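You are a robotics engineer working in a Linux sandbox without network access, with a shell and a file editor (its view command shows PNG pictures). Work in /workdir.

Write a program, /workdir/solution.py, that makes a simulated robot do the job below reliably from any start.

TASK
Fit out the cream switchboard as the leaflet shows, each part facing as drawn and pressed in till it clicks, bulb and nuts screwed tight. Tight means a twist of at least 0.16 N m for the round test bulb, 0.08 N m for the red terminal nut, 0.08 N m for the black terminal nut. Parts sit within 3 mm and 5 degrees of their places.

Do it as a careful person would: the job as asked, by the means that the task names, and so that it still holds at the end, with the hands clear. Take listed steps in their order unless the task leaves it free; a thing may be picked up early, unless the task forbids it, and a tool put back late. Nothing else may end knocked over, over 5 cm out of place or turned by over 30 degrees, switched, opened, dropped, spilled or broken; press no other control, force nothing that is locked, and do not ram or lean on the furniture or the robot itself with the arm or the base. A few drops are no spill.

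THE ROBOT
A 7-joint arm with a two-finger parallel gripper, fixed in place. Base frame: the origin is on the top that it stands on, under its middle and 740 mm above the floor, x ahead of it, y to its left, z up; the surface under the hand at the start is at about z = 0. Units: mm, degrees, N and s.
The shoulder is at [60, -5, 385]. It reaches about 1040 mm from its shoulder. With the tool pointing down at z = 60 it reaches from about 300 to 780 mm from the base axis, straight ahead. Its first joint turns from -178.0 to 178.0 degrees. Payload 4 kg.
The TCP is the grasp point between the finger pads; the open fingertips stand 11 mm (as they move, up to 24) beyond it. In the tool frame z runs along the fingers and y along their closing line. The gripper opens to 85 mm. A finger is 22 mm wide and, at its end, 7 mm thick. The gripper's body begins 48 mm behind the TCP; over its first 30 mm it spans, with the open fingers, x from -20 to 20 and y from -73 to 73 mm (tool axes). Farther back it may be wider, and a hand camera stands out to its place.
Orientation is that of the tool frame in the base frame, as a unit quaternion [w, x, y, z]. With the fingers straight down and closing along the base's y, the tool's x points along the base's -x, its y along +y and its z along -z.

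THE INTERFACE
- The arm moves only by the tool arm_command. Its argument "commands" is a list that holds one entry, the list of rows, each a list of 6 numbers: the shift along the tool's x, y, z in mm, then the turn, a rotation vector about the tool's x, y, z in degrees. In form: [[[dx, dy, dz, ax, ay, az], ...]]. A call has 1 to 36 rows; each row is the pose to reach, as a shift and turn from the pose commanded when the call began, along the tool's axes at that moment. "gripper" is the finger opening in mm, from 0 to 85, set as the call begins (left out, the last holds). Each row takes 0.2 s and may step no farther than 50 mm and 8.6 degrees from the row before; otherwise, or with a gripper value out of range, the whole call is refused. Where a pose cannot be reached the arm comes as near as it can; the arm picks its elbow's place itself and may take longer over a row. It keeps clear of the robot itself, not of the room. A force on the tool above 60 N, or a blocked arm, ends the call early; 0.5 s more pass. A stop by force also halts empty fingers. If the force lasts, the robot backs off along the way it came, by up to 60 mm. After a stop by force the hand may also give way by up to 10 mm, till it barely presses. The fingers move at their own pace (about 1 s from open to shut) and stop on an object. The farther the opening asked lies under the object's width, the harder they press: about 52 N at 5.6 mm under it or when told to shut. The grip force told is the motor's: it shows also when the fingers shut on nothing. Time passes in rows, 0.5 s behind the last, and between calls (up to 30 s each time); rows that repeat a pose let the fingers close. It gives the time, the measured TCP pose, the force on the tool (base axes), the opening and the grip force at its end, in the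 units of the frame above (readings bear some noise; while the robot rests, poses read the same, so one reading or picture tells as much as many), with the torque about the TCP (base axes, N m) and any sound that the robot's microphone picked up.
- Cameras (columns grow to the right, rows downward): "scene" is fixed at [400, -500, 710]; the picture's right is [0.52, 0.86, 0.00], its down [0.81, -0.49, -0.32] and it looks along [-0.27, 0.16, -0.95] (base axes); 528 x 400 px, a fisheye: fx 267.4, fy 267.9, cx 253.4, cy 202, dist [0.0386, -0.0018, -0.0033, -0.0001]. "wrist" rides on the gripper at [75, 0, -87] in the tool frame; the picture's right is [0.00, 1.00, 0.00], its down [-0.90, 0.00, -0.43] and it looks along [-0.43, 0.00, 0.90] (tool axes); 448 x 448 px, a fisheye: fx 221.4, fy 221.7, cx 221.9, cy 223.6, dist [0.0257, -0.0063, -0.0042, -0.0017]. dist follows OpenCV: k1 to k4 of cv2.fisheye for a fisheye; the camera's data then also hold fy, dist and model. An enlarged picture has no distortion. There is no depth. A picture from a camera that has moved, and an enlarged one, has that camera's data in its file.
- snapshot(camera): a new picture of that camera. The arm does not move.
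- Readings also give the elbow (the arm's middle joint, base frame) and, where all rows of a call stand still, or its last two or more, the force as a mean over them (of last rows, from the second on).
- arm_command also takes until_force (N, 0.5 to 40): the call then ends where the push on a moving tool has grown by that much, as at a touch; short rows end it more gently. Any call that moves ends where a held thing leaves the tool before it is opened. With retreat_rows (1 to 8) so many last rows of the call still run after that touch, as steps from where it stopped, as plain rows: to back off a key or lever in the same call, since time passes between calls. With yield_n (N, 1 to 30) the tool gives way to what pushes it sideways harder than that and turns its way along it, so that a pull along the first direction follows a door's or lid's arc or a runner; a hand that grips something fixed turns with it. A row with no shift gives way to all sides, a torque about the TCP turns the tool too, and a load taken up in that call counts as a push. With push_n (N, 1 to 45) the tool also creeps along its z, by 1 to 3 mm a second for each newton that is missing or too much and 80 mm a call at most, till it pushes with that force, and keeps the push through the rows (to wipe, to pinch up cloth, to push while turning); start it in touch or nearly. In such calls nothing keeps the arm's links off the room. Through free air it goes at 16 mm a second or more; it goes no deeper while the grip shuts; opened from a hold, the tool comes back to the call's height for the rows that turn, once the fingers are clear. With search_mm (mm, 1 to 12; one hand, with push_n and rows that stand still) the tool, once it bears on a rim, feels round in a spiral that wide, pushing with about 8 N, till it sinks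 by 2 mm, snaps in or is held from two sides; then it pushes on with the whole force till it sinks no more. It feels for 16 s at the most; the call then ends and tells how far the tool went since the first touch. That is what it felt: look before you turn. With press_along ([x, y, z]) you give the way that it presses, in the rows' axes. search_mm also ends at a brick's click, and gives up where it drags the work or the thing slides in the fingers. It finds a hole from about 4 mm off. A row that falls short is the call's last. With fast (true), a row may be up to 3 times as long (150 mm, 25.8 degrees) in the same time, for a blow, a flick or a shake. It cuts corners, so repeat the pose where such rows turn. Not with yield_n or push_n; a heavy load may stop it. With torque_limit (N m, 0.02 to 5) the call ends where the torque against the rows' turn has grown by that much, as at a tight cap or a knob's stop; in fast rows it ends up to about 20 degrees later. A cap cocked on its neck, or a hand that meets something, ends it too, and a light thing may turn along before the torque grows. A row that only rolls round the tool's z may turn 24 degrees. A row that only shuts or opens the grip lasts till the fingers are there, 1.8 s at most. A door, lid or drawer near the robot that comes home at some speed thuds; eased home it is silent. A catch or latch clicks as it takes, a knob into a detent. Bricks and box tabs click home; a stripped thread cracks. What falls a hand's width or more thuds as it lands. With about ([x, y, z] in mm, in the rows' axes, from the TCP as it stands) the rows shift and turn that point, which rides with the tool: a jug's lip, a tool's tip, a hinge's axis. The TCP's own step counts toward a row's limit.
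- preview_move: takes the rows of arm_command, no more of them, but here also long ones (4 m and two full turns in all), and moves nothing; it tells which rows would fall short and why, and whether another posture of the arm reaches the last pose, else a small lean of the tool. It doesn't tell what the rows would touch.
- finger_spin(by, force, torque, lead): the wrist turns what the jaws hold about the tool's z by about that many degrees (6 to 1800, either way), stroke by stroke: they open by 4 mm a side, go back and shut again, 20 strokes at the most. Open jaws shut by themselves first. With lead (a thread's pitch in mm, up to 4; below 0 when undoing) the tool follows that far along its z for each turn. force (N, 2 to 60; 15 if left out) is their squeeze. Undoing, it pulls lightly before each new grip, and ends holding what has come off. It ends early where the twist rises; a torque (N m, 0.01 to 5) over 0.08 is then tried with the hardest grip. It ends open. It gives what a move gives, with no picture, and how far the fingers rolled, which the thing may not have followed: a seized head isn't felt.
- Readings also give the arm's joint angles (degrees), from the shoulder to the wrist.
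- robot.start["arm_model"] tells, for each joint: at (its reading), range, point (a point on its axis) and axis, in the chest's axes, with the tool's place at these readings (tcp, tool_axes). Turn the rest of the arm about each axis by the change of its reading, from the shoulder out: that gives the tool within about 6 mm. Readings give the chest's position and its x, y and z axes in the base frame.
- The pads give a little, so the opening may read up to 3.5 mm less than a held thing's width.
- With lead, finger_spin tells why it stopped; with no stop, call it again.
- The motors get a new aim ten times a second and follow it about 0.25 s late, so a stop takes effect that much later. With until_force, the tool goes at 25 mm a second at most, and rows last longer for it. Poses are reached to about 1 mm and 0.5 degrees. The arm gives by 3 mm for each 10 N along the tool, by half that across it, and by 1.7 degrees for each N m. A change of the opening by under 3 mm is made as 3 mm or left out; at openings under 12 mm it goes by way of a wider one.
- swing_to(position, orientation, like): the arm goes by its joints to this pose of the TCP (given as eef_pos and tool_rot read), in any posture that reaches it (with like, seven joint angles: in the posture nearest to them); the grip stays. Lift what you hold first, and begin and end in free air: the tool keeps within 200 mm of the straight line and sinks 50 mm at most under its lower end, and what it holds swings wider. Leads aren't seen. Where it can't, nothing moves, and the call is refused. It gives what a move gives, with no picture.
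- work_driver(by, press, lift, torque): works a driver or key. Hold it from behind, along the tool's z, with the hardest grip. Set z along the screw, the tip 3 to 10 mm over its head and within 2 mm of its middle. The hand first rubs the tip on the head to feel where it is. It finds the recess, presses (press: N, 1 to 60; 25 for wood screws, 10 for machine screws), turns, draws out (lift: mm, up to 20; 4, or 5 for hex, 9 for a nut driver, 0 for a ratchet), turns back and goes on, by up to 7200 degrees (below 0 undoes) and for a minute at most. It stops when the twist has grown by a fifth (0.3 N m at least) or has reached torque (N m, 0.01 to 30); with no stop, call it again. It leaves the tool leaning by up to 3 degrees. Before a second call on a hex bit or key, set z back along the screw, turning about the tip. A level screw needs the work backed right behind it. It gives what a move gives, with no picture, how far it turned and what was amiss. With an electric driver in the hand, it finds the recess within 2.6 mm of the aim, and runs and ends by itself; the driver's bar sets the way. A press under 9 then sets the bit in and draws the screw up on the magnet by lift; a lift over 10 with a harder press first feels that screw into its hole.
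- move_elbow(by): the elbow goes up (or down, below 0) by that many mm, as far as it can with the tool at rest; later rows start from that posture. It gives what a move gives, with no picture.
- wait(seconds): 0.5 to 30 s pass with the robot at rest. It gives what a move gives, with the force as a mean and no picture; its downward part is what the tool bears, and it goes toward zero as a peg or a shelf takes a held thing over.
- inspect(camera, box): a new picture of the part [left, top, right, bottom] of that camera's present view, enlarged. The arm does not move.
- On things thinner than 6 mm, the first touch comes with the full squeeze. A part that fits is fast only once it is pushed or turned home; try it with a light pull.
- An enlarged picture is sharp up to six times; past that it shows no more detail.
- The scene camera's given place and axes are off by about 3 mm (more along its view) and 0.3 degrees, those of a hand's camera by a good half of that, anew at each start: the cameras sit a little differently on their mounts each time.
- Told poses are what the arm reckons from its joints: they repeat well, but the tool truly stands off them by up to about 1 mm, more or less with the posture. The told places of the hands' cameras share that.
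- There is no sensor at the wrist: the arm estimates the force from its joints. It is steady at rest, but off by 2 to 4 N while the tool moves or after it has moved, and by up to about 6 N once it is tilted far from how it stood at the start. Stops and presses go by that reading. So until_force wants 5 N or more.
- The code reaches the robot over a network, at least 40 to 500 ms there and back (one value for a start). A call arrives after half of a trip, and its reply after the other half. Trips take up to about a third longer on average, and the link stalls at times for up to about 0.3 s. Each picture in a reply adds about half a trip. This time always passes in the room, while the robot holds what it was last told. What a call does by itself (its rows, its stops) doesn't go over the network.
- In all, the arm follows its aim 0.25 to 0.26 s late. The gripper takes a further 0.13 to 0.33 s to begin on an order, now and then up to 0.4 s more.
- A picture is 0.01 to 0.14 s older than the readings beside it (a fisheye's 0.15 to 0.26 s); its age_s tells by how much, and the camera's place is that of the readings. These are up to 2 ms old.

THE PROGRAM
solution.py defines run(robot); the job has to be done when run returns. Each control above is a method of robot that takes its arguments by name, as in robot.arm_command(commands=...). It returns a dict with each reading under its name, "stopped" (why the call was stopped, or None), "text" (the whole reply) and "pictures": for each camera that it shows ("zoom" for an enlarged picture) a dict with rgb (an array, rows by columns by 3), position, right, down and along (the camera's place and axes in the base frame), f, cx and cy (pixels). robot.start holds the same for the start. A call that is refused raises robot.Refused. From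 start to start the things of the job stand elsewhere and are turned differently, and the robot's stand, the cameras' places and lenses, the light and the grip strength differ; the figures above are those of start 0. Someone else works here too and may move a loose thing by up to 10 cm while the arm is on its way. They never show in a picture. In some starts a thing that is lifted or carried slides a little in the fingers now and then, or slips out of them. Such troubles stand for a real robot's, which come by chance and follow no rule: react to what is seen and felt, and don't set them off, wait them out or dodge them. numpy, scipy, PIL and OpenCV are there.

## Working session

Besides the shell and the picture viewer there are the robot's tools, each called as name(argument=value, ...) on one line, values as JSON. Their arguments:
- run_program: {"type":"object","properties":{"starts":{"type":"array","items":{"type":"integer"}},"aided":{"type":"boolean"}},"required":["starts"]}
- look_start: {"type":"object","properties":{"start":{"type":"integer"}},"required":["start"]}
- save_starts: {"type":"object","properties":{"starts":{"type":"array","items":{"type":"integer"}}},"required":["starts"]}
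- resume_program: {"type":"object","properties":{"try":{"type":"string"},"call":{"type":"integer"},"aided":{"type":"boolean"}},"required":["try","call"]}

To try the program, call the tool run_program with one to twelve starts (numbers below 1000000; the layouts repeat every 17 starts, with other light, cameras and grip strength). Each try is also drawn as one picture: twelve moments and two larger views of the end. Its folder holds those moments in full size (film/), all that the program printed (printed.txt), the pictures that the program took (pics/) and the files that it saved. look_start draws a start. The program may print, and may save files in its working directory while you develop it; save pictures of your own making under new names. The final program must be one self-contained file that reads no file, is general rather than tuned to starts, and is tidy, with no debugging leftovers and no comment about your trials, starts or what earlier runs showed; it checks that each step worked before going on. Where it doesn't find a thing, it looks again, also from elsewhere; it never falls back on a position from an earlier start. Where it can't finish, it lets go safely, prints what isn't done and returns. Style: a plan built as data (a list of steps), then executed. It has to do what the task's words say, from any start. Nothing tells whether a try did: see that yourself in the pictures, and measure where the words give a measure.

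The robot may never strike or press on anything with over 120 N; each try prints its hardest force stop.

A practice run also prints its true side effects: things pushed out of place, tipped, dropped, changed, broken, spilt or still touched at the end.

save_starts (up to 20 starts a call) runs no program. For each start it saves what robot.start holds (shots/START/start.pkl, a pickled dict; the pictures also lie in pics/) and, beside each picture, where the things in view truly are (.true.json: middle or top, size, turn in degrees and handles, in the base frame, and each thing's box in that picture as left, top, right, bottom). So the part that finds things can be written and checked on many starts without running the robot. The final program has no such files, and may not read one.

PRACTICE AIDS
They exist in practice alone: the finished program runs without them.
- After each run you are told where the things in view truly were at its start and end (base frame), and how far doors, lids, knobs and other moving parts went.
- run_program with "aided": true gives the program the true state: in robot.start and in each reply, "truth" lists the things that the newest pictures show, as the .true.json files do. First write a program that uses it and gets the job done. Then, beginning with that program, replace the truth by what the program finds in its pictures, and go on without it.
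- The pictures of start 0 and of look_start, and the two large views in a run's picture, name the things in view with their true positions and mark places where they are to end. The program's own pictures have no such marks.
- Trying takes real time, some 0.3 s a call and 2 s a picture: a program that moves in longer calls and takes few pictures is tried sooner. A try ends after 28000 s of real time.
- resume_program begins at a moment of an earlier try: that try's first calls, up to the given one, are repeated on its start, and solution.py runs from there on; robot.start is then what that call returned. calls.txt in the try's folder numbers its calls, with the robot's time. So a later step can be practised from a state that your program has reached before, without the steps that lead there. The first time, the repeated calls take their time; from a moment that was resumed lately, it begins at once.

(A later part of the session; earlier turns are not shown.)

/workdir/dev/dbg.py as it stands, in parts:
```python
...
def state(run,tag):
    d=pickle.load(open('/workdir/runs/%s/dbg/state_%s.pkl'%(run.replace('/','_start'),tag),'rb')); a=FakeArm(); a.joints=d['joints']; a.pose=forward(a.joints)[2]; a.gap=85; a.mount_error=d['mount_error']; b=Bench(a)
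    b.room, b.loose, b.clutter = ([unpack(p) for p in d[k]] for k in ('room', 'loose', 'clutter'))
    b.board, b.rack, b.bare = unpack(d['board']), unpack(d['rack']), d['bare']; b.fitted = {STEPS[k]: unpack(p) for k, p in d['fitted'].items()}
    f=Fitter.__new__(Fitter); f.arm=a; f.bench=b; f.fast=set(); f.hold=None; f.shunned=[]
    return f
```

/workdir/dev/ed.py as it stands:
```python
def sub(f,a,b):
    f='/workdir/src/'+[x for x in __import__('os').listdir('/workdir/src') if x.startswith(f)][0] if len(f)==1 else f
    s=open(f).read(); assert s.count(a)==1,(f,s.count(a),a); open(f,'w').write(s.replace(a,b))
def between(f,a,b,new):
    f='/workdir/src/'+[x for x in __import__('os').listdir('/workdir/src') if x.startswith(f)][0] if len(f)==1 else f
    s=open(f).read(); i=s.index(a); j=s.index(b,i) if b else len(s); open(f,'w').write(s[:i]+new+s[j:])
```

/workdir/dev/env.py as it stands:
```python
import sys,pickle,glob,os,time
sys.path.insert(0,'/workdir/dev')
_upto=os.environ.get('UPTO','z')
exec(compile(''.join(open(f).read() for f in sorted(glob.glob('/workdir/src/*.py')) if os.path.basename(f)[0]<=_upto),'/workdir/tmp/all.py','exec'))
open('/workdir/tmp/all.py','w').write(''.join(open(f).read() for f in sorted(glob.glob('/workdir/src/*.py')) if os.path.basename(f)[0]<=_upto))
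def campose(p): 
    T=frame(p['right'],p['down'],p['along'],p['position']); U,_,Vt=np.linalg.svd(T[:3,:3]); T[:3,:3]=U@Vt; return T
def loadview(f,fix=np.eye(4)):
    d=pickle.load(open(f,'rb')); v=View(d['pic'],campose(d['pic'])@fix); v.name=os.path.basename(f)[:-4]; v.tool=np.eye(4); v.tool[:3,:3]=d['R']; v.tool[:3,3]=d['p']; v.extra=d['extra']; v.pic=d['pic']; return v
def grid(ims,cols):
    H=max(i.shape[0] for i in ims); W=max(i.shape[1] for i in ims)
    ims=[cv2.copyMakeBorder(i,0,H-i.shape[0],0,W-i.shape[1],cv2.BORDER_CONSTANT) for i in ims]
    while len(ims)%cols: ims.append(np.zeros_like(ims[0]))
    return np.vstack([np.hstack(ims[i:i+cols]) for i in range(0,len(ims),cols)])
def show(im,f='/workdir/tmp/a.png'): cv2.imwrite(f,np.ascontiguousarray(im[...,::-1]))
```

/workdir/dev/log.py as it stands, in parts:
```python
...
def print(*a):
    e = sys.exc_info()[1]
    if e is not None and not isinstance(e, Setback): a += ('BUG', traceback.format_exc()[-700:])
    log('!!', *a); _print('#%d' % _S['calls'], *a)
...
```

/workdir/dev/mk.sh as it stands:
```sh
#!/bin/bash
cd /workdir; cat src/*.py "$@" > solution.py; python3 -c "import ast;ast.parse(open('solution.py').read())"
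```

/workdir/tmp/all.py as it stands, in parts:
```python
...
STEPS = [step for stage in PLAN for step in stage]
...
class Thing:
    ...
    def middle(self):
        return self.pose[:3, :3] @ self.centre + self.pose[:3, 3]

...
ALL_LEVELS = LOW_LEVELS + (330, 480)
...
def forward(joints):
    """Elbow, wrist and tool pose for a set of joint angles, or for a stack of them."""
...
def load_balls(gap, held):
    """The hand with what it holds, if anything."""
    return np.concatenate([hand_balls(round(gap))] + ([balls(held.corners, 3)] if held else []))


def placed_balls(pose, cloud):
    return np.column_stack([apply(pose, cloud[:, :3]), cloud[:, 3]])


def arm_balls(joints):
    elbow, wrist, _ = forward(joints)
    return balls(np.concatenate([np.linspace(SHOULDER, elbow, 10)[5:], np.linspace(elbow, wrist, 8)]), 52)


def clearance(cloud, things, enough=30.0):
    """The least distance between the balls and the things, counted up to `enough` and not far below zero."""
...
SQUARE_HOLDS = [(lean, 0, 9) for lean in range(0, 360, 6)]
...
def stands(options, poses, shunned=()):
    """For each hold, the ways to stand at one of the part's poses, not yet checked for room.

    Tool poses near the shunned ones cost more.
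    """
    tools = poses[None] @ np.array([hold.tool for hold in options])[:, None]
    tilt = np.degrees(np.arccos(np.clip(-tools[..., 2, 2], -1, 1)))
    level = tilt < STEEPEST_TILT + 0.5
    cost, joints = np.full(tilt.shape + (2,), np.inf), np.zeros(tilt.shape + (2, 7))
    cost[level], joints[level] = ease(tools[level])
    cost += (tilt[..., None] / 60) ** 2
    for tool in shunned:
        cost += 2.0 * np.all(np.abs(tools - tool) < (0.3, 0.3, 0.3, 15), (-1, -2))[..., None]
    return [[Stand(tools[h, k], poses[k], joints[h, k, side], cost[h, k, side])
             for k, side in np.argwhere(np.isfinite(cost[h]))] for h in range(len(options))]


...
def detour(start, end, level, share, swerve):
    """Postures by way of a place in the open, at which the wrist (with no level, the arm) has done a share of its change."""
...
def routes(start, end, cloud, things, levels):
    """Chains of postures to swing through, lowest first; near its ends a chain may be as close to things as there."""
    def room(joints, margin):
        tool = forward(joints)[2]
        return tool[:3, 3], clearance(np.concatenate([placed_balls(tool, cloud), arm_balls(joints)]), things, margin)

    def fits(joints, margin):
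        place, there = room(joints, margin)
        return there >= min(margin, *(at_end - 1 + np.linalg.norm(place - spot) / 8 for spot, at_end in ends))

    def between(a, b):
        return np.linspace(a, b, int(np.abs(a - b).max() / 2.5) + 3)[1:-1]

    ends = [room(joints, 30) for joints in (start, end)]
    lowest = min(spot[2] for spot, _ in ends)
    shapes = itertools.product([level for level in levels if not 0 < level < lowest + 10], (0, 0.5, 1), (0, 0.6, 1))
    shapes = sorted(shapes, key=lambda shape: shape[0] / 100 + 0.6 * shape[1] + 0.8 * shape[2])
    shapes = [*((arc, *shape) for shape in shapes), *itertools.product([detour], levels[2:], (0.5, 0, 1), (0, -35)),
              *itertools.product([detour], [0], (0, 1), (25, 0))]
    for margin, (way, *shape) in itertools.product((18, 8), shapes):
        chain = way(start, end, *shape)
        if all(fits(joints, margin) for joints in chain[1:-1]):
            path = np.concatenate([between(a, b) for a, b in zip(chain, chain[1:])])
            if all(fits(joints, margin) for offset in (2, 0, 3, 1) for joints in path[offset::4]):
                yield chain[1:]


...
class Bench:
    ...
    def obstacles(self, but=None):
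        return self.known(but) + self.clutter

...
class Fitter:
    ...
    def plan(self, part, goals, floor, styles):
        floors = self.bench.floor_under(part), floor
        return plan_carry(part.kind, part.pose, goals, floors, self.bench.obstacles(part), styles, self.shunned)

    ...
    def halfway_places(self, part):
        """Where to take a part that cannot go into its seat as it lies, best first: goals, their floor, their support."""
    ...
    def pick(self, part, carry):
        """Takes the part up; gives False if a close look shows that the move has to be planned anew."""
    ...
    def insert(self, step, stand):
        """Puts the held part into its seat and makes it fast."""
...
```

```bash
cd /workdir; export OMP_NUM_THREADS=1 OPENBLAS_NUM_THREADS=1; dev/mk.sh dev/log.py; sed -n 1,40p dev/dbg.py | cut -c1-220; cat > dev/t30.py <<'E'
from dbg import *
np.set_printoptions(suppress=True,linewidth=200)
f=state('037_start39','06'); b=f.bench
print(f.arm.joints, f.arm.gap if hasattr(f.arm,'gap') else None)
step=STEPS[6]; parts=[p for p in b.loose if p.kind is step.kind]
part=min(parts,key=lambda t:np.linalg.norm(t.middle[:2]-(446,-213)))
for goals,floor,sup in f.halfway_places(part):
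    c=f.plan(part,goals,floor,SQUARE_HOLDS)
    if c: break
print(c.pick.joints.round(), c.pick.tool[:3,3], c.pick.tool[:3,2], c.hold.opening)
start=np.array([41,39,-2,111,-5,35,142.])
cloud=load_balls(c.hold.opening,None)
things=b.obstacles()
print([ (t.kind.name if t.kind else t.solids[0].paint, t.middle.round()) for t in b.room+b.clutter])
for j in (start,c.pick.joints):
    tool=forward(j)[2]
    print([round(clearance(np.concatenate([placed_balls(tool, cloud), arm_balls(j)]),[t],60),1) for t in things])
r=list(itertools.islice(routes(start,c.pick.joints,cloud,things,ALL_LEVELS),2)); print(len(r))
E
cd dev; python3 t30.py
```

```text
from env import *
_ALL = {k.name: k for k in KINDS + [BOARD, RACK, LEAFLET]}
def unpack(p):
    k = _ALL[p[0]] if isinstance(p[0], str) else None
    return Thing(k.solids if k else [Solid(*s) for s in p[0]], p[1], p[2], k, p[3])
def load(f):
    d=pickle.load(open(f,'rb')); d['view']=View(d,d['pose']); d['others']=[unpack(p) for p in d['others']]; d['things']=[unpack(p) for p in d['things']]; d['name']=f; return d
def dots(th,v,others=(),im=None,k=1,col=(0,255,0),sp=4):
    if im is None: im=cv2.resize(v.rgb.astype(np.uint8),None,fx=k,fy=k,interpolation=cv2.INTER_CUBIC)
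    for p in outline(th,v,others,sp)[1]:
        q=np.round((p+.5)*k-.5).astype(int); cv2.circle(im,(int(q[0]),int(q[1])),0 if k<=.8 else 1,col,-1)
    return im
def pic(d,k=1.0,things=None):
    v=d['view']; im=cv2.resize((255*(v.rgb/255)**.8).astype(np.uint8),None,fx=k,fy=k,interpolation=cv2.INTER_AREA if k<1 else cv2.INTER_CUBIC)
    th=d['things'] if things is None else things
    if th: dots(th[-1],v,d['others'],im,k)
    n=d['name'].split('/'); cv2.putText(im,n[-3][:3]+'/'+n[-3][9:]+' '+n[-1][:-4],(2,11),0,.38,(255,255,0),1)
    import re; cv2.putText(im,re.sub(r'\[.*?\]','',d['text'])[:48],(2,im.shape[0]-4),0,.38,(255,255,0),1)
    return im
def files(args):
    out=[]
    for a in args:
        r,pats=a.split(':'); 
        for p in pats.split(','):
            p=('%03d_*'%int(p)) if p.isdigit() else '*'+p+'*'
            out+=sorted(f for f in glob.glob('/workdir/runs/%s/dbg/%s'%(r.replace('/','_start'),p)) if 'state_' not in f)
    return out
if __name__=='__main__':
    cols,k=int(sys.argv[1]),float(sys.argv[2])
    show(grid([pic(load(f),k) for f in files(sys.argv[3:])],cols))
class FakeArm: pass
def state(run,tag):
    d=pickle.load(open('/workdir/runs/%s/dbg/state_%s.pkl'%(run.replace('/','_start'),tag),'rb')); a=FakeArm(); a.joints=d['joints']; a.pose=forward(a.joints)[2]; a.gap=85; a.mount_error=d['mount_error']; b=Bench(a)
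    b.room, b.loose, b.clutter = ([unpack(p) for p in d[k]] for k in ('room', 'loose', 'clutter'))
    b.board, b.rack, b.bare = unpack(d['board']), unpack(d['rack']), d['bare']; b.fitted = {STEPS[k]: unpack(p) for k, p in d['fitted'].items()}
    f=Fitter.__new__(Fitter); f.arm=a; f.bench=b; f.fast=set(); f.hold=None; f.shunned=[]
    return f
[ 40.9  39.7  -2.5 111.7  -3.9  32.5 140.6] 85
[-17.  60.   0.  79.  18.  67.  23.] [ 456.78984791 -210.02692344   26.21024507] [-0.47835384 -0.14552549 -0.86602537] 63
[('table', array([  0.,   0., -50.])), ('robot', array([  6.,  45., 450.])), ('wall', array([271., 151., 950.])), ('stand', array([606., 106., 134.])), ('clutter', array([ 612., -351.,   43.])), ('clutter', array([652., 707.,  35.])), ('clutter', array([580., 663.,  32.])), ('clutter', array([611., 631.,  30.])), ('clutter', array([603., 717.,  29.])), ('clutter', array([663., 659.,  28.]))]
[60, 60, 60, 60, 60, 60, 60, 60, np.float64(58.9), np.float64(39.4), np.float64(47.9), np.float64(45.4), 60, 60, 60, 60, 60, 60, 60, 60, 60, 60, 60, 60, 60, 60, 60, 60, 60, 60, 60, 60]
[60, 60, np.float64(56.6), np.float64(5.1), 60, 60, 60, 60, 60, 60, 60, 60, 60, 60, np.float64(39.8), 60, 60, 60, 60, 60, np.float64(53.9), 60, 60, 60, 60, 60, 60, 60, 60, 60, 60, 60]
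0
```

```bash
cd /workdir; export OMP_NUM_THREADS=1 OPENBLAS_NUM_THREADS=1; cat >> dev/t30.py <<'E'
end=c.pick.joints
def room(j):
    tool=forward(j)[2]; return clearance(np.concatenate([placed_balls(tool, cloud), arm_balls(j)]), things, 40)
for level,share,sw in itertools.product((175,330),(0.5,1),(0,-35,-70)):
    ch=detour(start,end,level,share,sw); path=np.concatenate([np.linspace(a,b,12)[1:] for a,b in zip(ch,ch[1:])])
    rs=np.array([room(j) for j in path]); d=np.linalg.norm(forward(path)[2][:,:3,3]-forward(end)[2][:3,3],axis=1)
    k=(rs-np.minimum(8,4.1+d/8)).argmin(); print(level,share,sw,round(rs[k],1),round(d[k]),path[k].round())
E
cd dev; python3 t30.py | tail -12
```

```text
175 0.5 0 -21.1 88 [-8. 54. -0. 86. 14. 63. 39.]
175 0.5 -35 2.7 5 [-17.  59.  -0.  80.  17.  66.  26.]
175 0.5 -70 5.1 0 [-17.  60.   0.  79.  18.  67.  23.]
175 1 0 -29.3 103 [-4. 56. -0. 83. 17. 67. 23.]
175 1 -35 1.5 10 [-16.  59.  -0.  80.  18.  67.  23.]
175 1 -70 5.1 0 [-17.  60.   0.  79.  18.  67.  23.]
330 0.5 0 -6.0 61 [-12.  53.  -0.  84.  16.  65.  32.]
330 0.5 -35 3.0 8 [-17.  59.  -0.  80.  17.  67.  25.]
330 0.5 -70 5.1 0 [-17.  60.   0.  79.  18.  67.  23.]
330 1 0 -10.2 74 [-9. 54. -0. 83. 18. 67. 23.]
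330 1 -35 2.3 12 [-17.  59.  -0.  80.  18.  67.  23.]
330 1 -70 5.1 0 [-17.  60.   0.  79.  18.  67.  23.]
```

```bash
cd /workdir; export OMP_NUM_THREADS=1 OPENBLAS_NUM_THREADS=1; rm -rf tmp/src_037b; cp -r src tmp/src_037b; python3 - <<'E'
import sys; sys.path.insert(0,'dev')
from ed import *
sub('d','''    shapes = [*((arc, *shape) for shape in shapes), *itertools.product([detour], levels[2:], (0.5, 0, 1), (0, -35)),
              *itertools.product([detour], [0], (0, 1), (25, 0))]''','''    shapes = [*((arc, *shape) for shape in shapes), *itertools.product([detour], levels[2:], (0.5, 0, 1), (0, -35)),
              *itertools.product([detour], [0], (0, 1), (25, 0)), *itertools.product([detour], levels[2:], [0.5], (-70, 35))]''')
sub('d','cost += 2.0 * np.all(np.abs(tools - tool)','cost += 3.0 * np.all(np.abs(tools - tool)')
E
awk 'length>125' src/*.py; dev/mk.sh dev/log.py; cd dev; python3 t30.py | sed -n 6p
```

```text
2
```

run_program(starts=[209,210,213,214,215,216,204,205,206,207,208,212])

```text
start 209: the program ran to its end; ended at 2286 s after 1263 calls; force stops 0; side effects: none; picture: runs/038_start209/film.png
truly, at the start (base frame, mm): red terminal middle [115.0, 432.0, 10.0], turned -148.0 degrees; black terminal middle [387.0, 219.0, 10.0], turned 26.0 degrees; bulb holder middle [49.0, 284.0, 22.0], turned -14.0 degrees; white socket middle [402.0, 3.0, 15.0], turned 13.0 degrees; black socket middle [324.0, -83.0, 15.0], turned 86.0 degrees; fan regulator middle [350.0, -210.0, 19.0], turned 80.0 degrees; main switch middle [275.0, 383.0, 16.0], turned 83.0 degrees; fuse base middle [262.0, 482.0, 14.0], turned 26.0 degrees; pilot lamp middle [523.0, 406.0, 12.0], turned -47.0 degrees; piano switch middle [446.0,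 -213.0, 12.0], turned -163.0 degrees; piano switch middle [168.0, -129.0, 12.0], turned -162.0 degrees; piano switch middle [317.0, -299.0, 12.0], turned 82.0 degrees; piano switch middle [186.0, -298.0, 12.0], turned 159.0 degrees; fuse carrier middle [488.0, 542.0, 10.0], turned 131.0 degrees; regulator knob middle [244.0, -109.0, 9.0], turned 144.0 degrees; red terminal nut middle [459.0, 136.0, 10.0], turned -11.0 degrees
truly, at the end (base frame, mm): red terminal middle [336.0, 285.0, 49.0], turned -90.0 degrees; black terminal middle [286.0, 285.0, 49.0], turned -90.0 degrees; bulb holder middle [310.0, 222.0, 53.0], turned -180.0 degrees; white socket middle [310.0, 156.0, 46.0], turned -90.0 degrees; black socket middle [310.0, 92.0, 46.0], turned -90.0 degrees; fan regulator middle [310.0, 28.0, 50.0], turned -90.0 degrees; main switch middle [216.0, 272.0, 47.0], turned -90.0 degrees; fuse base middle [216.0, 221.0, 45.0], turned 90.0 degrees; pilot lamp middle [216.0, 177.0, 48.0], turned -90.0 degrees; piano switch middle [216.0, 61.0, 47.0], turned -90.0 degrees; piano switch middle [216.0, 99.0, 47.0], turned -90.0 degrees; piano switch middle [216.0, 137.0, 47.0], turned -91.0 degrees; piano switch middle [216.0, 23.0, 47.0], turned -90.0 degrees; fuse carrier middle [216.0, 221.0, 63.0], turned -90.0 degrees; regulator knob middle [310.0, 28.0, 66.0], turned -90.0 degrees; red terminal nut middle [336.0, 285.0, 65.0], turned 21.0 degrees
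#561 fingertips piano switch
#617 piano switch: a swing was stopped (the held thing left the tool; the commanded pose is now the measured one)
#1263 The switchboard is fitted out.

start 210: the program ran to its end; ended at 2360 s after 1180 calls; force stops 0; side effects: none; picture: runs/038_start210/film.png
truly, at the start (base frame, mm): red terminal middle [443.0, 588.0, 10.0], turned 85.0 degrees; black terminal middle [429.0, 182.0, 10.0], turned 24.0 degrees; bulb holder middle [506.0, 505.0, 22.0], turned 20.0 degrees; white socket middle [437.0, -13.0, 15.0], turned 166.0 degrees; black socket middle [186.0, -222.0, 15.0], turned -21.0 degrees; fan regulator middle [312.0, -207.0, 19.0], turned 61.0 degrees; main switch middle [420.0, 289.0, 16.0], turned 152.0 degrees; fuse base middle [117.0, 434.0, 14.0], turned -107.0 degrees; pilot lamp middle [181.0, 508.0, 12.0], turned -27.0 degrees; piano switch middle [185.0, -25.0, 12.0], turned -14.0 degrees; piano switch middle [314.0, 62.0, 12.0], turned -68.0 degrees; piano switch middle [548.0, -72.0, 12.0], turned 104.0 degrees; piano switch middle [424.0, -100.0, 12.0], turned 163.0 degrees; fuse carrier middle [51.0, 524.0, 10.0], turned -81.0 degrees; regulator knob middle [261.0, -9.0, 9.0], turned -41.0 degrees; red terminal nut middle [349.0, -15.0, 10.0], turned -124.0 degrees
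truly, at the end (base frame, mm): red terminal middle [336.0, 385.0, 49.0], turned -90.0 degrees; black terminal middle [286.0, 385.0, 49.0], turned -90.0 degrees; bulb holder middle [310.0, 322.0, 53.0], turned 0.0 degrees; white socket middle [310.0, 256.0, 46.0], turned -90.0 degrees; black socket middle [310.0, 192.0, 46.0], turned -90.0 degrees; fan regulator middle [310.0, 128.0, 50.0], turned -90.0 degrees; main switch middle [216.0, 372.0, 47.0], turned -90.0 degrees; fuse base middle [216.0, 321.0, 45.0], turned -90.0 degrees; pilot lamp middle [216.0, 277.0, 48.0], turned -90.0 degrees; piano switch middle [216.0, 199.0, 47.0], turned -90.0 degrees; piano switch middle [216.0, 237.0, 47.0], turned -90.0 degrees; piano switch middle [216.0, 123.0, 47.0], turned -90.0 degrees; piano switch middle [216.0, 161.0, 47.0], turned -90.0 degrees; fuse carrier middle [216.0, 321.0, 63.0], turned -90.0 degrees; regulator knob middle [310.0, 128.0, 66.0], turned -90.0 degrees; red terminal nut middle [336.0, 385.0, 65.0], turned 56.0 degrees
#1180 The switchboard is fitted out.

start 213: the program ran to its end; ended at 2325 s after 1063 calls; force stops 0; side effects: none; picture: runs/038_start213/film.png
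truly, at the start (base frame, mm): red terminal middle [438.0, 83.0, 10.0], turned -110.0 degrees; black terminal middle [275.0, 159.0, 10.0], turned -148.0 degrees; bulb holder middle [696.0, -100.0, 22.0], turned -155.0 degrees; white socket middle [327.0, -307.0, 15.0], turned -179.0 degrees; black socket middle [180.0, -317.0, 15.0], turned 97.0 degrees; fan regulator middle [111.0, -433.0, 19.0], turned 179.0 degrees; main switch middle [474.0, 335.0, 16.0], turned 108.0 degrees; fuse base middle [473.0, -91.0, 14.0], turned -123.0 degrees; pilot lamp middle [345.0, 230.0, 12.0], turned -161.0 degrees; piano switch middle [69.0, -150.0, 16.0], turned -145.0 degrees; piano switch middle [61.0, -234.0, 12.0], turned -175.0 degrees; piano switch middle [-88.0, -300.0, 12.0], turned 155.0 degrees; piano switch middle [49.0, -364.0, 12.0], turned 56.0 degrees; fuse carrier middle [449.0, -181.0, 10.0], turned 170.0 degrees; regulator knob middle [335.0, -502.0, 9.0], turned 10.0 degrees; red terminal nut middle [426.0, -250.0, 10.0], turned 94.0 degrees
truly, at the end (base frame, mm): red terminal middle [439.0, -36.0, 49.0], turned 135.0 degrees; black terminal middle [404.0, -1.0, 49.0], turned 135.0 degrees; bulb holder middle [376.0, -62.0, 53.0], turned -135.0 degrees; white socket middle [330.0, -109.0, 46.0], turned -135.0 degrees; black socket middle [284.0, -154.0, 46.0], turned -135.0 degrees; fan regulator middle [239.0, -199.0, 50.0], turned -135.0 degrees; main switch middle [345.0, 40.0, 47.0], turned -135.0 degrees; fuse base middle [309.0, 4.0, 45.0], turned -135.0 degrees; pilot lamp middle [278.0, -28.0, 48.0], turned -135.0 degrees; piano switch middle [169.0, -136.0, 47.0], turned -135.0 degrees; piano switch middle [223.0, -83.0, 47.0], turned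 -135.0 degrees; piano switch middle [196.0, -110.0, 47.0], turned -135.0 degrees; piano switch middle [250.0, -56.0, 47.0], turned -135.0 degrees; fuse carrier middle [309.0, 3.0, 63.0], turned -135.0 degrees; regulator knob middle [239.0, -199.0, 66.0], turned -136.0 degrees; red terminal nut middle [439.0, -36.0, 65.0], turned 122.0 degrees
#1063 The switchboard is fitted out.

start 214: the program ran to its end; ended at 2265 s after 1186 calls; force stops 0; side effects: none; picture: runs/038_start214/film.png
truly, at the start (base frame, mm): red terminal middle [163.0, 497.0, 10.0], turned 176.0 degrees; black terminal middle [211.0, 560.0, 10.0], turned 13.0 degrees; bulb holder middle [198.0, 392.0, 22.0], turned 169.0 degrees; white socket middle [431.0, 71.0, 15.0], turned 107.0 degrees; black socket middle [323.0, -161.0, 15.0], turned 83.0 degrees; fan regulator middle [210.0, -117.0, 19.0], turned 46.0 degrees; main switch middle [257.0, 635.0, 16.0], turned -58.0 degrees; fuse base middle [489.0, 468.0, 14.0], turned 150.0 degrees; pilot lamp middle [451.0, 592.0, 12.0], turned 16.0 degrees; piano switch middle [378.0, -67.0, 12.0], turned -115.0 degrees; piano switch middle [233.0, -287.0, 12.0], turned -12.0 degrees; piano switch middle [332.0, -309.0, 12.0], turned -122.0 degrees; piano switch middle [462.0, -207.0, 12.0], turned 135.0 degrees; fuse carrier middle [102.0, 343.0, 10.0], turned 107.0 degrees; regulator knob middle [430.0, 225.0, 9.0], turned -37.0 degrees; red terminal nut middle [441.0, -62.0, 10.0], turned 143.0 degrees
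truly, at the end (base frame, mm): red terminal middle [336.0, 285.0, 49.0], turned -90.0 degrees; black terminal middle [286.0, 285.0, 49.0], turned -90.0 degrees; bulb holder middle [310.0, 222.0, 53.0], turned 90.0 degrees; white socket middle [310.0, 156.0, 46.0], turned -90.0 degrees; black socket middle [310.0, 92.0, 46.0], turned -90.0 degrees; fan regulator middle [310.0, 28.0, 50.0], turned -90.0 degrees; main switch middle [216.0, 272.0, 47.0], turned -90.0 degrees; fuse base middle [216.0, 221.0, 45.0], turned 90.0 degrees; pilot lamp middle [216.0, 177.0, 48.0], turned -90.0 degrees; piano switch middle [216.0, 99.0, 47.0], turned -90.0 degrees; piano switch middle [216.0, 137.0, 47.0], turned -90.0 degrees; piano switch middle [216.0, 61.0, 47.0], turned -91.0 degrees; piano switch middle [216.0, 23.0, 47.0], turned -90.0 degrees; fuse carrier middle [216.0, 221.0, 63.0], turned -90.0 degrees; regulator knob middle [310.0, 28.0, 66.0], turned -90.0 degrees; red terminal nut middle [336.0, 285.0, 65.0], turned 168.0 degrees
#152 fan regulator: the fingers did not shut on it as they should
#1186 The switchboard is fitted out.

start 215: the program ran to its end; ended at 2355 s after 1157 calls; force stops 0; side effects: none; picture: runs/038_start215/film.png
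truly, at the start (base frame, mm): red terminal middle [306.0, -245.0, 10.0], turned 51.0 degrees; black terminal middle [338.0, 64.0, 10.0], turned 74.0 degrees; bulb holder middle [406.0, -24.0, 22.0], turned 126.0 degrees; white socket middle [-76.0, -490.0, 15.0], turned 88.0 degrees; black socket middle [72.0, -449.0, 15.0], turned -11.0 degrees; fan regulator middle [-126.0, -332.0, 19.0], turned 115.0 degrees; main switch middle [163.0, 87.0, 16.0], turned -120.0 degrees; fuse base middle [330.0, 151.0, 14.0], turned -49.0 degrees; pilot lamp middle [688.0, 96.0, 12.0], turned -65.0 degrees; piano switch middle [-31.0, -295.0, 12.0], turned 123.0 degrees; piano switch middle [182.0, -398.0, 12.0], turned 160.0 degrees; piano switch middle [-14.0, -425.0, 12.0], turned -26.0 degrees; piano switch middle [42.0, -333.0, 12.0], turned -33.0 degrees; fuse carrier middle [465.0, 47.0, 10.0], turned -102.0 degrees; regulator knob middle [143.0, -592.0, 9.0], turned 49.0 degrees; red terminal nut middle [300.0, -305.0, 10.0], turned 68.0 degrees
truly, at the end (base frame, mm): red terminal middle [368.0, -107.0, 49.0], turned 135.0 degrees; black terminal middle [333.0, -71.0, 49.0], turned 135.0 degrees; bulb holder middle [305.0, -133.0, 53.0], turned -135.0 degrees; white socket middle [259.0, -180.0, 46.0], turned -135.0 degrees; black socket middle [213.0, -225.0, 46.0], turned -135.0 degrees; fan regulator middle [168.0, -270.0, 50.0], turned -135.0 degrees; main switch middle [274.0, -31.0, 47.0], turned -135.0 degrees; fuse base middle [238.0, -67.0, 45.0], turned -135.0 degrees; pilot lamp middle [207.0, -98.0, 48.0], turned -135.0 degrees; piano switch middle [125.0, -180.0, 47.0], turned -135.0 degrees; piano switch middle [98.0, -207.0, 47.0], turned -134.0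 degrees; piano switch middle [179.0, -127.0, 47.0], turned -135.0 degrees; piano switch middle [152.0, -153.0, 47.0], turned -135.0 degrees; fuse carrier middle [238.0, -67.0, 63.0], turned -134.0 degrees; regulator knob middle [168.0, -270.0, 66.0], turned -136.0 degrees; red terminal nut middle [368.0, -107.0, 65.0], turned 86.0 degrees
#454 piano switch: something is in the way where it was to stand
#1157 The switchboard is fitted out.

start 216: the program ran to its end; ended at 2204 s after 1113 calls; force stops 0; side effects: none; picture: runs/038_start216/film.png
truly, at the start (base frame, mm): red terminal middle [662.0, 206.0, 10.0], turned 13.0 degrees; black terminal middle [587.0, 168.0, 10.0], turned 122.0 degrees; bulb holder middle [709.0, -87.0, 22.0], turned 65.0 degrees; white socket middle [216.0, -297.0, 15.0], turned 152.0 degrees; black socket middle [46.0, -332.0, 15.0], turned -55.0 degrees; fan regulator middle [-15.0, -203.0, 19.0], turned -130.0 degrees; main switch middle [340.0, 292.0, 16.0], turned -61.0 degrees; fuse base middle [601.0, 260.0, 14.0], turned -32.0 degrees; pilot lamp middle [507.0, 237.0, 12.0], turned -14.0 degrees; piano switch middle [154.0, -527.0, 12.0], turned -107.0 degrees; piano switch middle [267.0, -370.0, 12.0], turned -135.0 degrees; piano switch middle [-27.0, -428.0, 12.0], turned 116.0 degrees; piano switch middle [73.0, -234.0, 12.0], turned 92.0 degrees; fuse carrier middle [500.0, 79.0, 10.0], turned -49.0 degrees; regulator knob middle [204.0, -394.0, 9.0], turned 90.0 degrees; red terminal nut middle [151.0, -342.0, 10.0], turned 74.0 degrees
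truly, at the end (base frame, mm): red terminal middle [439.0, -36.0, 49.0], turned 135.0 degrees; black terminal middle [404.0, -1.0, 49.0], turned 135.0 degrees; bulb holder middle [376.0, -62.0, 53.0], turned 45.0 degrees; white socket middle [329.0, -109.0, 46.0], turned -135.0 degrees; black socket middle [284.0, -154.0, 46.0], turned -135.0 degrees; fan regulator middle [239.0, -199.0, 50.0], turned -135.0 degrees; main switch middle [345.0, 40.0, 47.0], turned -135.0 degrees; fuse base middle [309.0, 3.0, 45.0], turned 45.0 degrees; pilot lamp middle [278.0, -28.0, 48.0], turned -135.0 degrees; piano switch middle [169.0, -137.0, 47.0], turned -135.0 degrees; piano switch middle [223.0, -83.0, 47.0], turned -135.0 degrees; piano switch middle [250.0, -56.0, 47.0], turned -135.0 degrees; piano switch middle [196.0, -110.0, 47.0], turned -135.0 degrees; fuse carrier middle [309.0, 4.0, 63.0], turned -135.0 degrees; regulator knob middle [239.0, -199.0, 66.0], turned -136.0 degrees; red terminal nut middle [439.0, -36.0, 65.0], turned -163.0 degrees
#673 fingertips piano switch
#776 fingertips fuse base
#1112 The switchboard is fitted out.

start 204: the program ran to its end; ended at 2238 s after 1149 calls; force stops 0; side effects: none; picture: runs/038_start204/film.png
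truly, at the start (base frame, mm): red terminal middle [421.0, 619.0, 10.0], turned -23.0 degrees; black terminal middle [517.0, 466.0, 10.0], turned 70.0 degrees; bulb holder middle [127.0, 333.0, 22.0], turned -67.0 degrees; white socket middle [418.0, -5.0, 15.0], turned -150.0 degrees; black socket middle [316.0, -193.0, 15.0], turned -28.0 degrees; fan regulator middle [391.0, -324.0, 19.0], turned -37.0 degrees; main switch middle [433.0, 176.0, 16.0], turned 74.0 degrees; fuse base middle [276.0, 591.0, 14.0], turned -38.0 degrees; pilot lamp middle [440.0, 248.0, 12.0], turned 22.0 degrees; piano switch middle [348.0, -103.0, 12.0], turned -119.0 degrees; piano switch middle [252.0, -111.0, 12.0], turned 29.0 degrees; piano switch middle [170.0, -121.0, 16.0], turned -123.0 degrees; piano switch middle [154.0, -218.0, 12.0], turned 95.0 degrees; fuse carrier middle [201.0, 428.0, 10.0], turned -33.0 degrees; regulator knob middle [414.0, -117.0, 9.0], turned 40.0 degrees; red terminal nut middle [518.0, -183.0, 10.0], turned 167.0 degrees
truly, at the end (base frame, mm): red terminal middle [336.0, 285.0, 49.0], turned 0.0 degrees; black terminal middle [286.0, 285.0, 49.0], turned -90.0 degrees; bulb holder middle [310.0, 222.0, 53.0], turned -90.0 degrees; white socket middle [310.0, 156.0, 46.0], turned -90.0 degrees; black socket middle [310.0, 92.0, 46.0], turned -90.0 degrees; fan regulator middle [310.0, 28.0, 50.0], turned -90.0 degrees; main switch middle [216.0, 272.0, 47.0], turned -90.0 degrees; fuse base middle [216.0, 221.0, 45.0], turned -90.0 degrees; pilot lamp middle [216.0, 177.0, 48.0], turned -90.0 degrees; piano switch middle [216.0, 99.0, 47.0], turned -91.0 degrees; piano switch middle [216.0, 61.0, 47.0], turned -90.0 degrees; piano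 switch middle [216.0, 23.0, 47.0], turned -90.0 degrees; piano switch middle [216.0, 137.0, 47.0], turned -90.0 degrees; fuse carrier middle [216.0, 221.0, 63.0], turned -90.0 degrees; regulator knob middle [310.0, 28.0, 66.0], turned -90.0 degrees; red terminal nut middle [336.0, 285.0, 65.0], turned -53.0 degrees
#648 fingertips piano switch
#852 fingertips regulator knob
#1039 screw anew black nut
#1149 The switchboard is fitted out.

start 205: the program ran to its end; ended at 2181 s after 1106 calls; force stops 0; side effects: none; picture: runs/038_start205/film.png
truly, at the start (base frame, mm): red terminal middle [817.0, 123.0, 10.0], turned -98.0 degrees; black terminal middle [541.0, -38.0, 10.0], turned 17.0 degrees; bulb holder middle [668.0, 242.0, 22.0], turned 58.0 degrees; white socket middle [-30.0, -231.0, 15.0], turned 152.0 degrees; black socket middle [93.0, -309.0, 15.0], turned 8.0 degrees; fan regulator middle [185.0, -243.0, 19.0], turned 133.0 degrees; main switch middle [318.0, 241.0, 16.0], turned -27.0 degrees; fuse base middle [595.0, 202.0, 14.0], turned 144.0 degrees; pilot lamp middle [474.0, 307.0, 12.0], turned 166.0 degrees; piano switch middle [275.0, -230.0, 12.0], turned 61.0 degrees; piano switch middle [202.0, -350.0, 12.0], turned -91.0 degrees; piano switch middle [286.0, -476.0, 12.0], turned -142.0 degrees; piano switch middle [315.0, -385.0, 12.0], turned -58.0 degrees; fuse carrier middle [638.0, 351.0, 10.0], turned -37.0 degrees; regulator knob middle [302.0, -307.0, 9.0], turned 63.0 degrees; red terminal nut middle [393.0, -181.0, 10.0], turned -63.0 degrees
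truly, at the end (base frame, mm): red terminal middle [510.0, 35.0, 49.0], turned -135.0 degrees; black terminal middle [474.0, 70.0, 49.0], turned 135.0 degrees; bulb holder middle [447.0, 8.0, 53.0], turned -45.0 degrees; white socket middle [400.0, -38.0, 46.0], turned -135.0 degrees; black socket middle [355.0, -84.0, 46.0], turned -135.0 degrees; fan regulator middle [310.0, -129.0, 50.0], turned -135.0 degrees; main switch middle [416.0, 110.0, 47.0], turned -135.0 degrees; fuse base middle [380.0, 74.0, 45.0], turned -135.0 degrees; pilot lamp middle [349.0, 43.0, 48.0], turned 45.0 degrees; piano switch middle [267.0, -39.0, 47.0], turned -135.0 degrees; piano switch middle [320.0, 15.0, 47.0], turned -136.0 degrees; piano switch middle [240.0, -66.0, 47.0], turned -135.0 degrees; piano switch middle [293.0, -12.0, 47.0], turned -136.0 degrees; fuse carrier middle [380.0, 74.0, 63.0], turned -135.0 degrees; regulator knob middle [310.0, -129.0, 66.0], turned -135.0 degrees; red terminal nut middle [510.0, 35.0, 65.0], turned -44.0 degrees
#1106 The switchboard is fitted out.

start 206: the program ran to its end; ended at 2755 s after 1204 calls; force stops 0; side effects: none; picture: runs/038_start206/film.png
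truly, at the start (base frame, mm): red terminal middle [546.0, -59.0, 10.0], turned 150.0 degrees; black terminal middle [645.0, -23.0, 10.0], turned -129.0 degrees; bulb holder middle [554.0, 222.0, 22.0], turned 85.0 degrees; white socket middle [166.0, -235.0, 15.0], turned -125.0 degrees; black socket middle [144.0, -469.0, 15.0], turned -96.0 degrees; fan regulator middle [49.0, -376.0, 19.0], turned 114.0 degrees; main switch middle [334.0, 157.0, 16.0], turned 156.0 degrees; fuse base middle [510.0, -117.0, 14.0], turned 160.0 degrees; pilot lamp middle [406.0, 356.0, 12.0], turned -112.0 degrees; piano switch middle [-112.0, -249.0, 12.0], turned -166.0 degrees; piano switch middle [-66.0, -335.0, 12.0], turned -90.0 degrees; piano switch middle [390.0, -232.0, 12.0], turned -3.0 degrees; piano switch middle [354.0, -330.0, 12.0], turned 150.0 degrees; fuse carrier middle [595.0, 327.0, 10.0], turned 175.0 degrees; regulator knob middle [306.0, -262.0, 9.0], turned 41.0 degrees; red terminal nut middle [442.0, -144.0, 10.0], turned -179.0 degrees
truly, at the end (base frame, mm): red terminal middle [474.0, -1.0, 49.0], turned 135.0 degrees; black terminal middle [439.0, 35.0, 49.0], turned 135.0 degrees; bulb holder middle [412.0, -27.0, 53.0], turned 45.0 degrees; white socket middle [365.0, -74.0, 46.0], turned -135.0 degrees; black socket middle [320.0, -119.0, 46.0], turned -135.0 degrees; fan regulator middle [274.0, -164.0, 50.0], turned -135.0 degrees; main switch middle [380.0, 75.0, 47.0], turned -135.0 degrees; fuse base middle [344.0, 39.0, 45.0], turned -135.0 degrees; pilot lamp middle [313.0, 8.0, 48.0], turned -134.0 degrees; piano switch middle [285.0, -21.0, 47.0], turned -135.0 degrees; piano switch middle [204.0, -101.0, 47.0], turned -135.0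 degrees; piano switch middle [258.0, -47.0, 47.0], turned -135.0 degrees; piano switch middle [231.0, -74.0, 47.0], turned -135.0 degrees; fuse carrier middle [345.0, 39.0, 63.0], turned 45.0 degrees; regulator knob middle [274.0, -164.0, 66.0], turned -135.0 degrees; red terminal nut middle [474.0, -1.0, 65.0], turned -153.0 degrees
#183 fingertips fan regulator
#1204 The switchboard is fitted out.

start 207: the program ran to its end; ended at 2266 s after 1137 calls; force stops 0; side effects: none; picture: runs/038_start207/film.png
truly, at the start (base frame, mm): red terminal middle [413.0, 409.0, 10.0], turned 131.0 degrees; black terminal middle [408.0, 251.0, 10.0], turned -133.0 degrees; bulb holder middle [274.0, 712.0, 22.0], turned 30.0 degrees; white socket middle [499.0, -35.0, 15.0], turned 14.0 degrees; black socket middle [409.0, 20.0, 15.0], turned -94.0 degrees; fan regulator middle [275.0, -184.0, 19.0], turned 2.0 degrees; main switch middle [79.0, 484.0, 16.0], turned -38.0 degrees; fuse base middle [203.0, 487.0, 14.0], turned 25.0 degrees; pilot lamp middle [113.0, 589.0, 12.0], turned -75.0 degrees; piano switch middle [272.0, -44.0, 12.0], turned 6.0 degrees; piano switch middle [450.0, -236.0, 12.0], turned -4.0 degrees; piano switch middle [203.0, 29.0, 12.0], turned -114.0 degrees; piano switch middle [131.0, -250.0, 12.0], turned 41.0 degrees; fuse carrier middle [273.0, 553.0, 10.0], turned -24.0 degrees; regulator knob middle [415.0, 130.0, 9.0], turned -55.0 degrees; red terminal nut middle [352.0, 28.0, 10.0], turned 106.0 degrees
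truly, at the end (base frame, mm): red terminal middle [336.0, 385.0, 49.0], turned 180.0 degrees; black terminal middle [286.0, 385.0, 49.0], turned -180.0 degrees; bulb holder middle [310.0, 322.0, 53.0], turned -90.0 degrees; white socket middle [310.0, 256.0, 46.0], turned -90.0 degrees; black socket middle [310.0, 192.0, 46.0], turned -90.0 degrees; fan regulator middle [310.0, 128.0, 50.0], turned -90.0 degrees; main switch middle [216.0, 372.0, 47.0], turned -90.0 degrees; fuse base middle [216.0, 321.0, 45.0], turned 90.0 degrees; pilot lamp middle [216.0, 277.0, 48.0], turned -90.0 degrees; piano switch middle [216.0, 199.0, 47.0], turned -90.0 degrees; piano switch middle [216.0, 123.0, 47.0], turned -90.0 degrees; piano switch middle [216.0, 161.0, 47.0], turned -91.0 degrees; piano switch middle [216.0, 237.0, 47.0], turned -90.0 degrees; fuse carrier middle [216.0, 321.0, 63.0], turned -90.0 degrees; regulator knob middle [310.0, 128.0, 66.0], turned -90.0 degrees; red terminal nut middle [336.0, 385.0, 65.0], turned 171.0 degrees
#1137 The switchboard is fitted out.

start 208: the program ran to its end; ended at 2436 s after 1287 calls; force stops 0; side effects: none; picture: runs/038_start208/film.png
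truly, at the start (base frame, mm): red terminal middle [69.0, 618.0, 10.0], turned 52.0 degrees; black terminal middle [503.0, 620.0, 10.0], turned -92.0 degrees; bulb holder middle [205.0, 435.0, 22.0], turned -109.0 degrees; white socket middle [409.0, 196.0, 15.0], turned -20.0 degrees; black socket middle [286.0, -331.0, 15.0], turned 67.0 degrees; fan regulator middle [468.0, -41.0, 19.0], turned -3.0 degrees; main switch middle [258.0, 682.0, 16.0], turned -179.0 degrees; fuse base middle [65.0, 412.0, 14.0], turned 91.0 degrees; pilot lamp middle [112.0, 542.0, 12.0], turned -111.0 degrees; piano switch middle [162.0, -29.0, 12.0], turned 31.0 degrees; piano switch middle [394.0, 48.0, 12.0], turned -129.0 degrees; piano switch middle [250.0, -201.0, 12.0], turned 61.0 degrees; piano switch middle [399.0, -108.0, 12.0], turned 14.0 degrees; fuse carrier middle [420.0, 275.0, 10.0], turned 79.0 degrees; regulator knob middle [215.0, -121.0, 9.0], turned 129.0 degrees; red terminal nut middle [270.0, -1.0, 10.0], turned 146.0 degrees
truly, at the end (base frame, mm): red terminal middle [336.0, 335.0, 49.0], turned 0.0 degrees; black terminal middle [286.0, 335.0, 49.0], turned 0.0 degrees; bulb holder middle [310.0, 272.0, 53.0], turned -90.0 degrees; white socket middle [310.0, 206.0, 46.0], turned -90.0 degrees; black socket middle [310.0, 142.0, 46.0], turned -90.0 degrees; fan regulator middle [310.0, 78.0, 50.0], turned -90.0 degrees; main switch middle [216.0, 322.0, 47.0], turned -90.0 degrees; fuse base middle [216.0, 271.0, 45.0], turned 90.0 degrees; pilot lamp middle [216.0, 227.0, 48.0], turned -90.0 degrees; piano switch middle [216.0, 187.0, 47.0], turned -90.0 degrees; piano switch middle [216.0, 111.0, 47.0], turned -90.0 degrees; piano switch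 middle [216.0, 149.0, 47.0], turned -90.0 degrees; piano switch middle [216.0, 73.0, 47.0], turned -90.0 degrees; fuse carrier middle [216.0, 271.0, 63.0], turned -90.0 degrees; regulator knob middle [310.0, 78.0, 66.0], turned -90.0 degrees; red terminal nut middle [336.0, 335.0, 65.0], turned -133.0 degrees
#423 piano switch: the hand met something on its way down
#1287 The switchboard is fitted out.

start 212: the program ran to its end; ended at 2268 s after 1199 calls; force stops 0; side effects: none; picture: runs/038_start212/film.png
truly, at the start (base frame, mm): red terminal middle [598.0, 184.0, 10.0], turned -122.0 degrees; black terminal middle [649.0, -31.0, 10.0], turned 36.0 degrees; bulb holder middle [448.0, 99.0, 22.0], turned -40.0 degrees; white socket middle [217.0, -383.0, 15.0], turned -35.0 degrees; black socket middle [21.0, -256.0, 15.0], turned -67.0 degrees; fan regulator middle [-75.0, -405.0, 19.0], turned 110.0 degrees; main switch middle [409.0, 191.0, 16.0], turned -44.0 degrees; fuse base middle [746.0, 53.0, 14.0], turned 31.0 degrees; pilot lamp middle [556.0, 227.0, 12.0], turned -80.0 degrees; piano switch middle [137.0, -174.0, 12.0], turned -141.0 degrees; piano switch middle [329.0, -302.0, 12.0], turned -58.0 degrees; piano switch middle [53.0, -158.0, 12.0], turned -42.0 degrees; piano switch middle [168.0, -259.0, 12.0], turned 126.0 degrees; fuse carrier middle [532.0, -101.0, 10.0], turned 45.0 degrees; regulator knob middle [399.0, -229.0, 9.0], turned -144.0 degrees; red terminal nut middle [67.0, -460.0, 10.0], turned -104.0 degrees
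truly, at the end (base frame, mm): red terminal middle [439.0, -36.0, 49.0], turned -135.0 degrees; black terminal middle [404.0, -1.0, 49.0], turned 135.0 degrees; bulb holder middle [376.0, -62.0, 53.0], turned -45.0 degrees; white socket middle [329.0, -109.0, 46.0], turned -135.0 degrees; black socket middle [284.0, -154.0, 46.0], turned -135.0 degrees; fan regulator middle [239.0, -199.0, 50.0], turned -135.0 degrees; main switch middle [345.0, 40.0, 47.0], turned -135.0 degrees; fuse base middle [309.0, 3.0, 45.0], turned -135.0 degrees; pilot lamp middle [278.0, -28.0, 48.0], turned -135.0 degrees; piano switch middle [250.0, -56.0, 47.0], turned -136.0 degrees; piano switch middle [169.0, -137.0, 47.0], turned -135.0 degrees; piano switch middle [223.0, -83.0, 47.0], turned -135.0 degrees; piano switch middle [196.0, -110.0, 47.0], turned -135.0 degrees; fuse carrier middle [309.0, 3.0, 63.0], turned 45.0 degrees; regulator knob middle [239.0, -199.0, 66.0], turned -135.0 degrees; red terminal nut middle [439.0, -36.0, 65.0], turned 6.0 degrees
#158 fan regulator: it is not where it was seen
#1199 The switchboard is fitted out.
```

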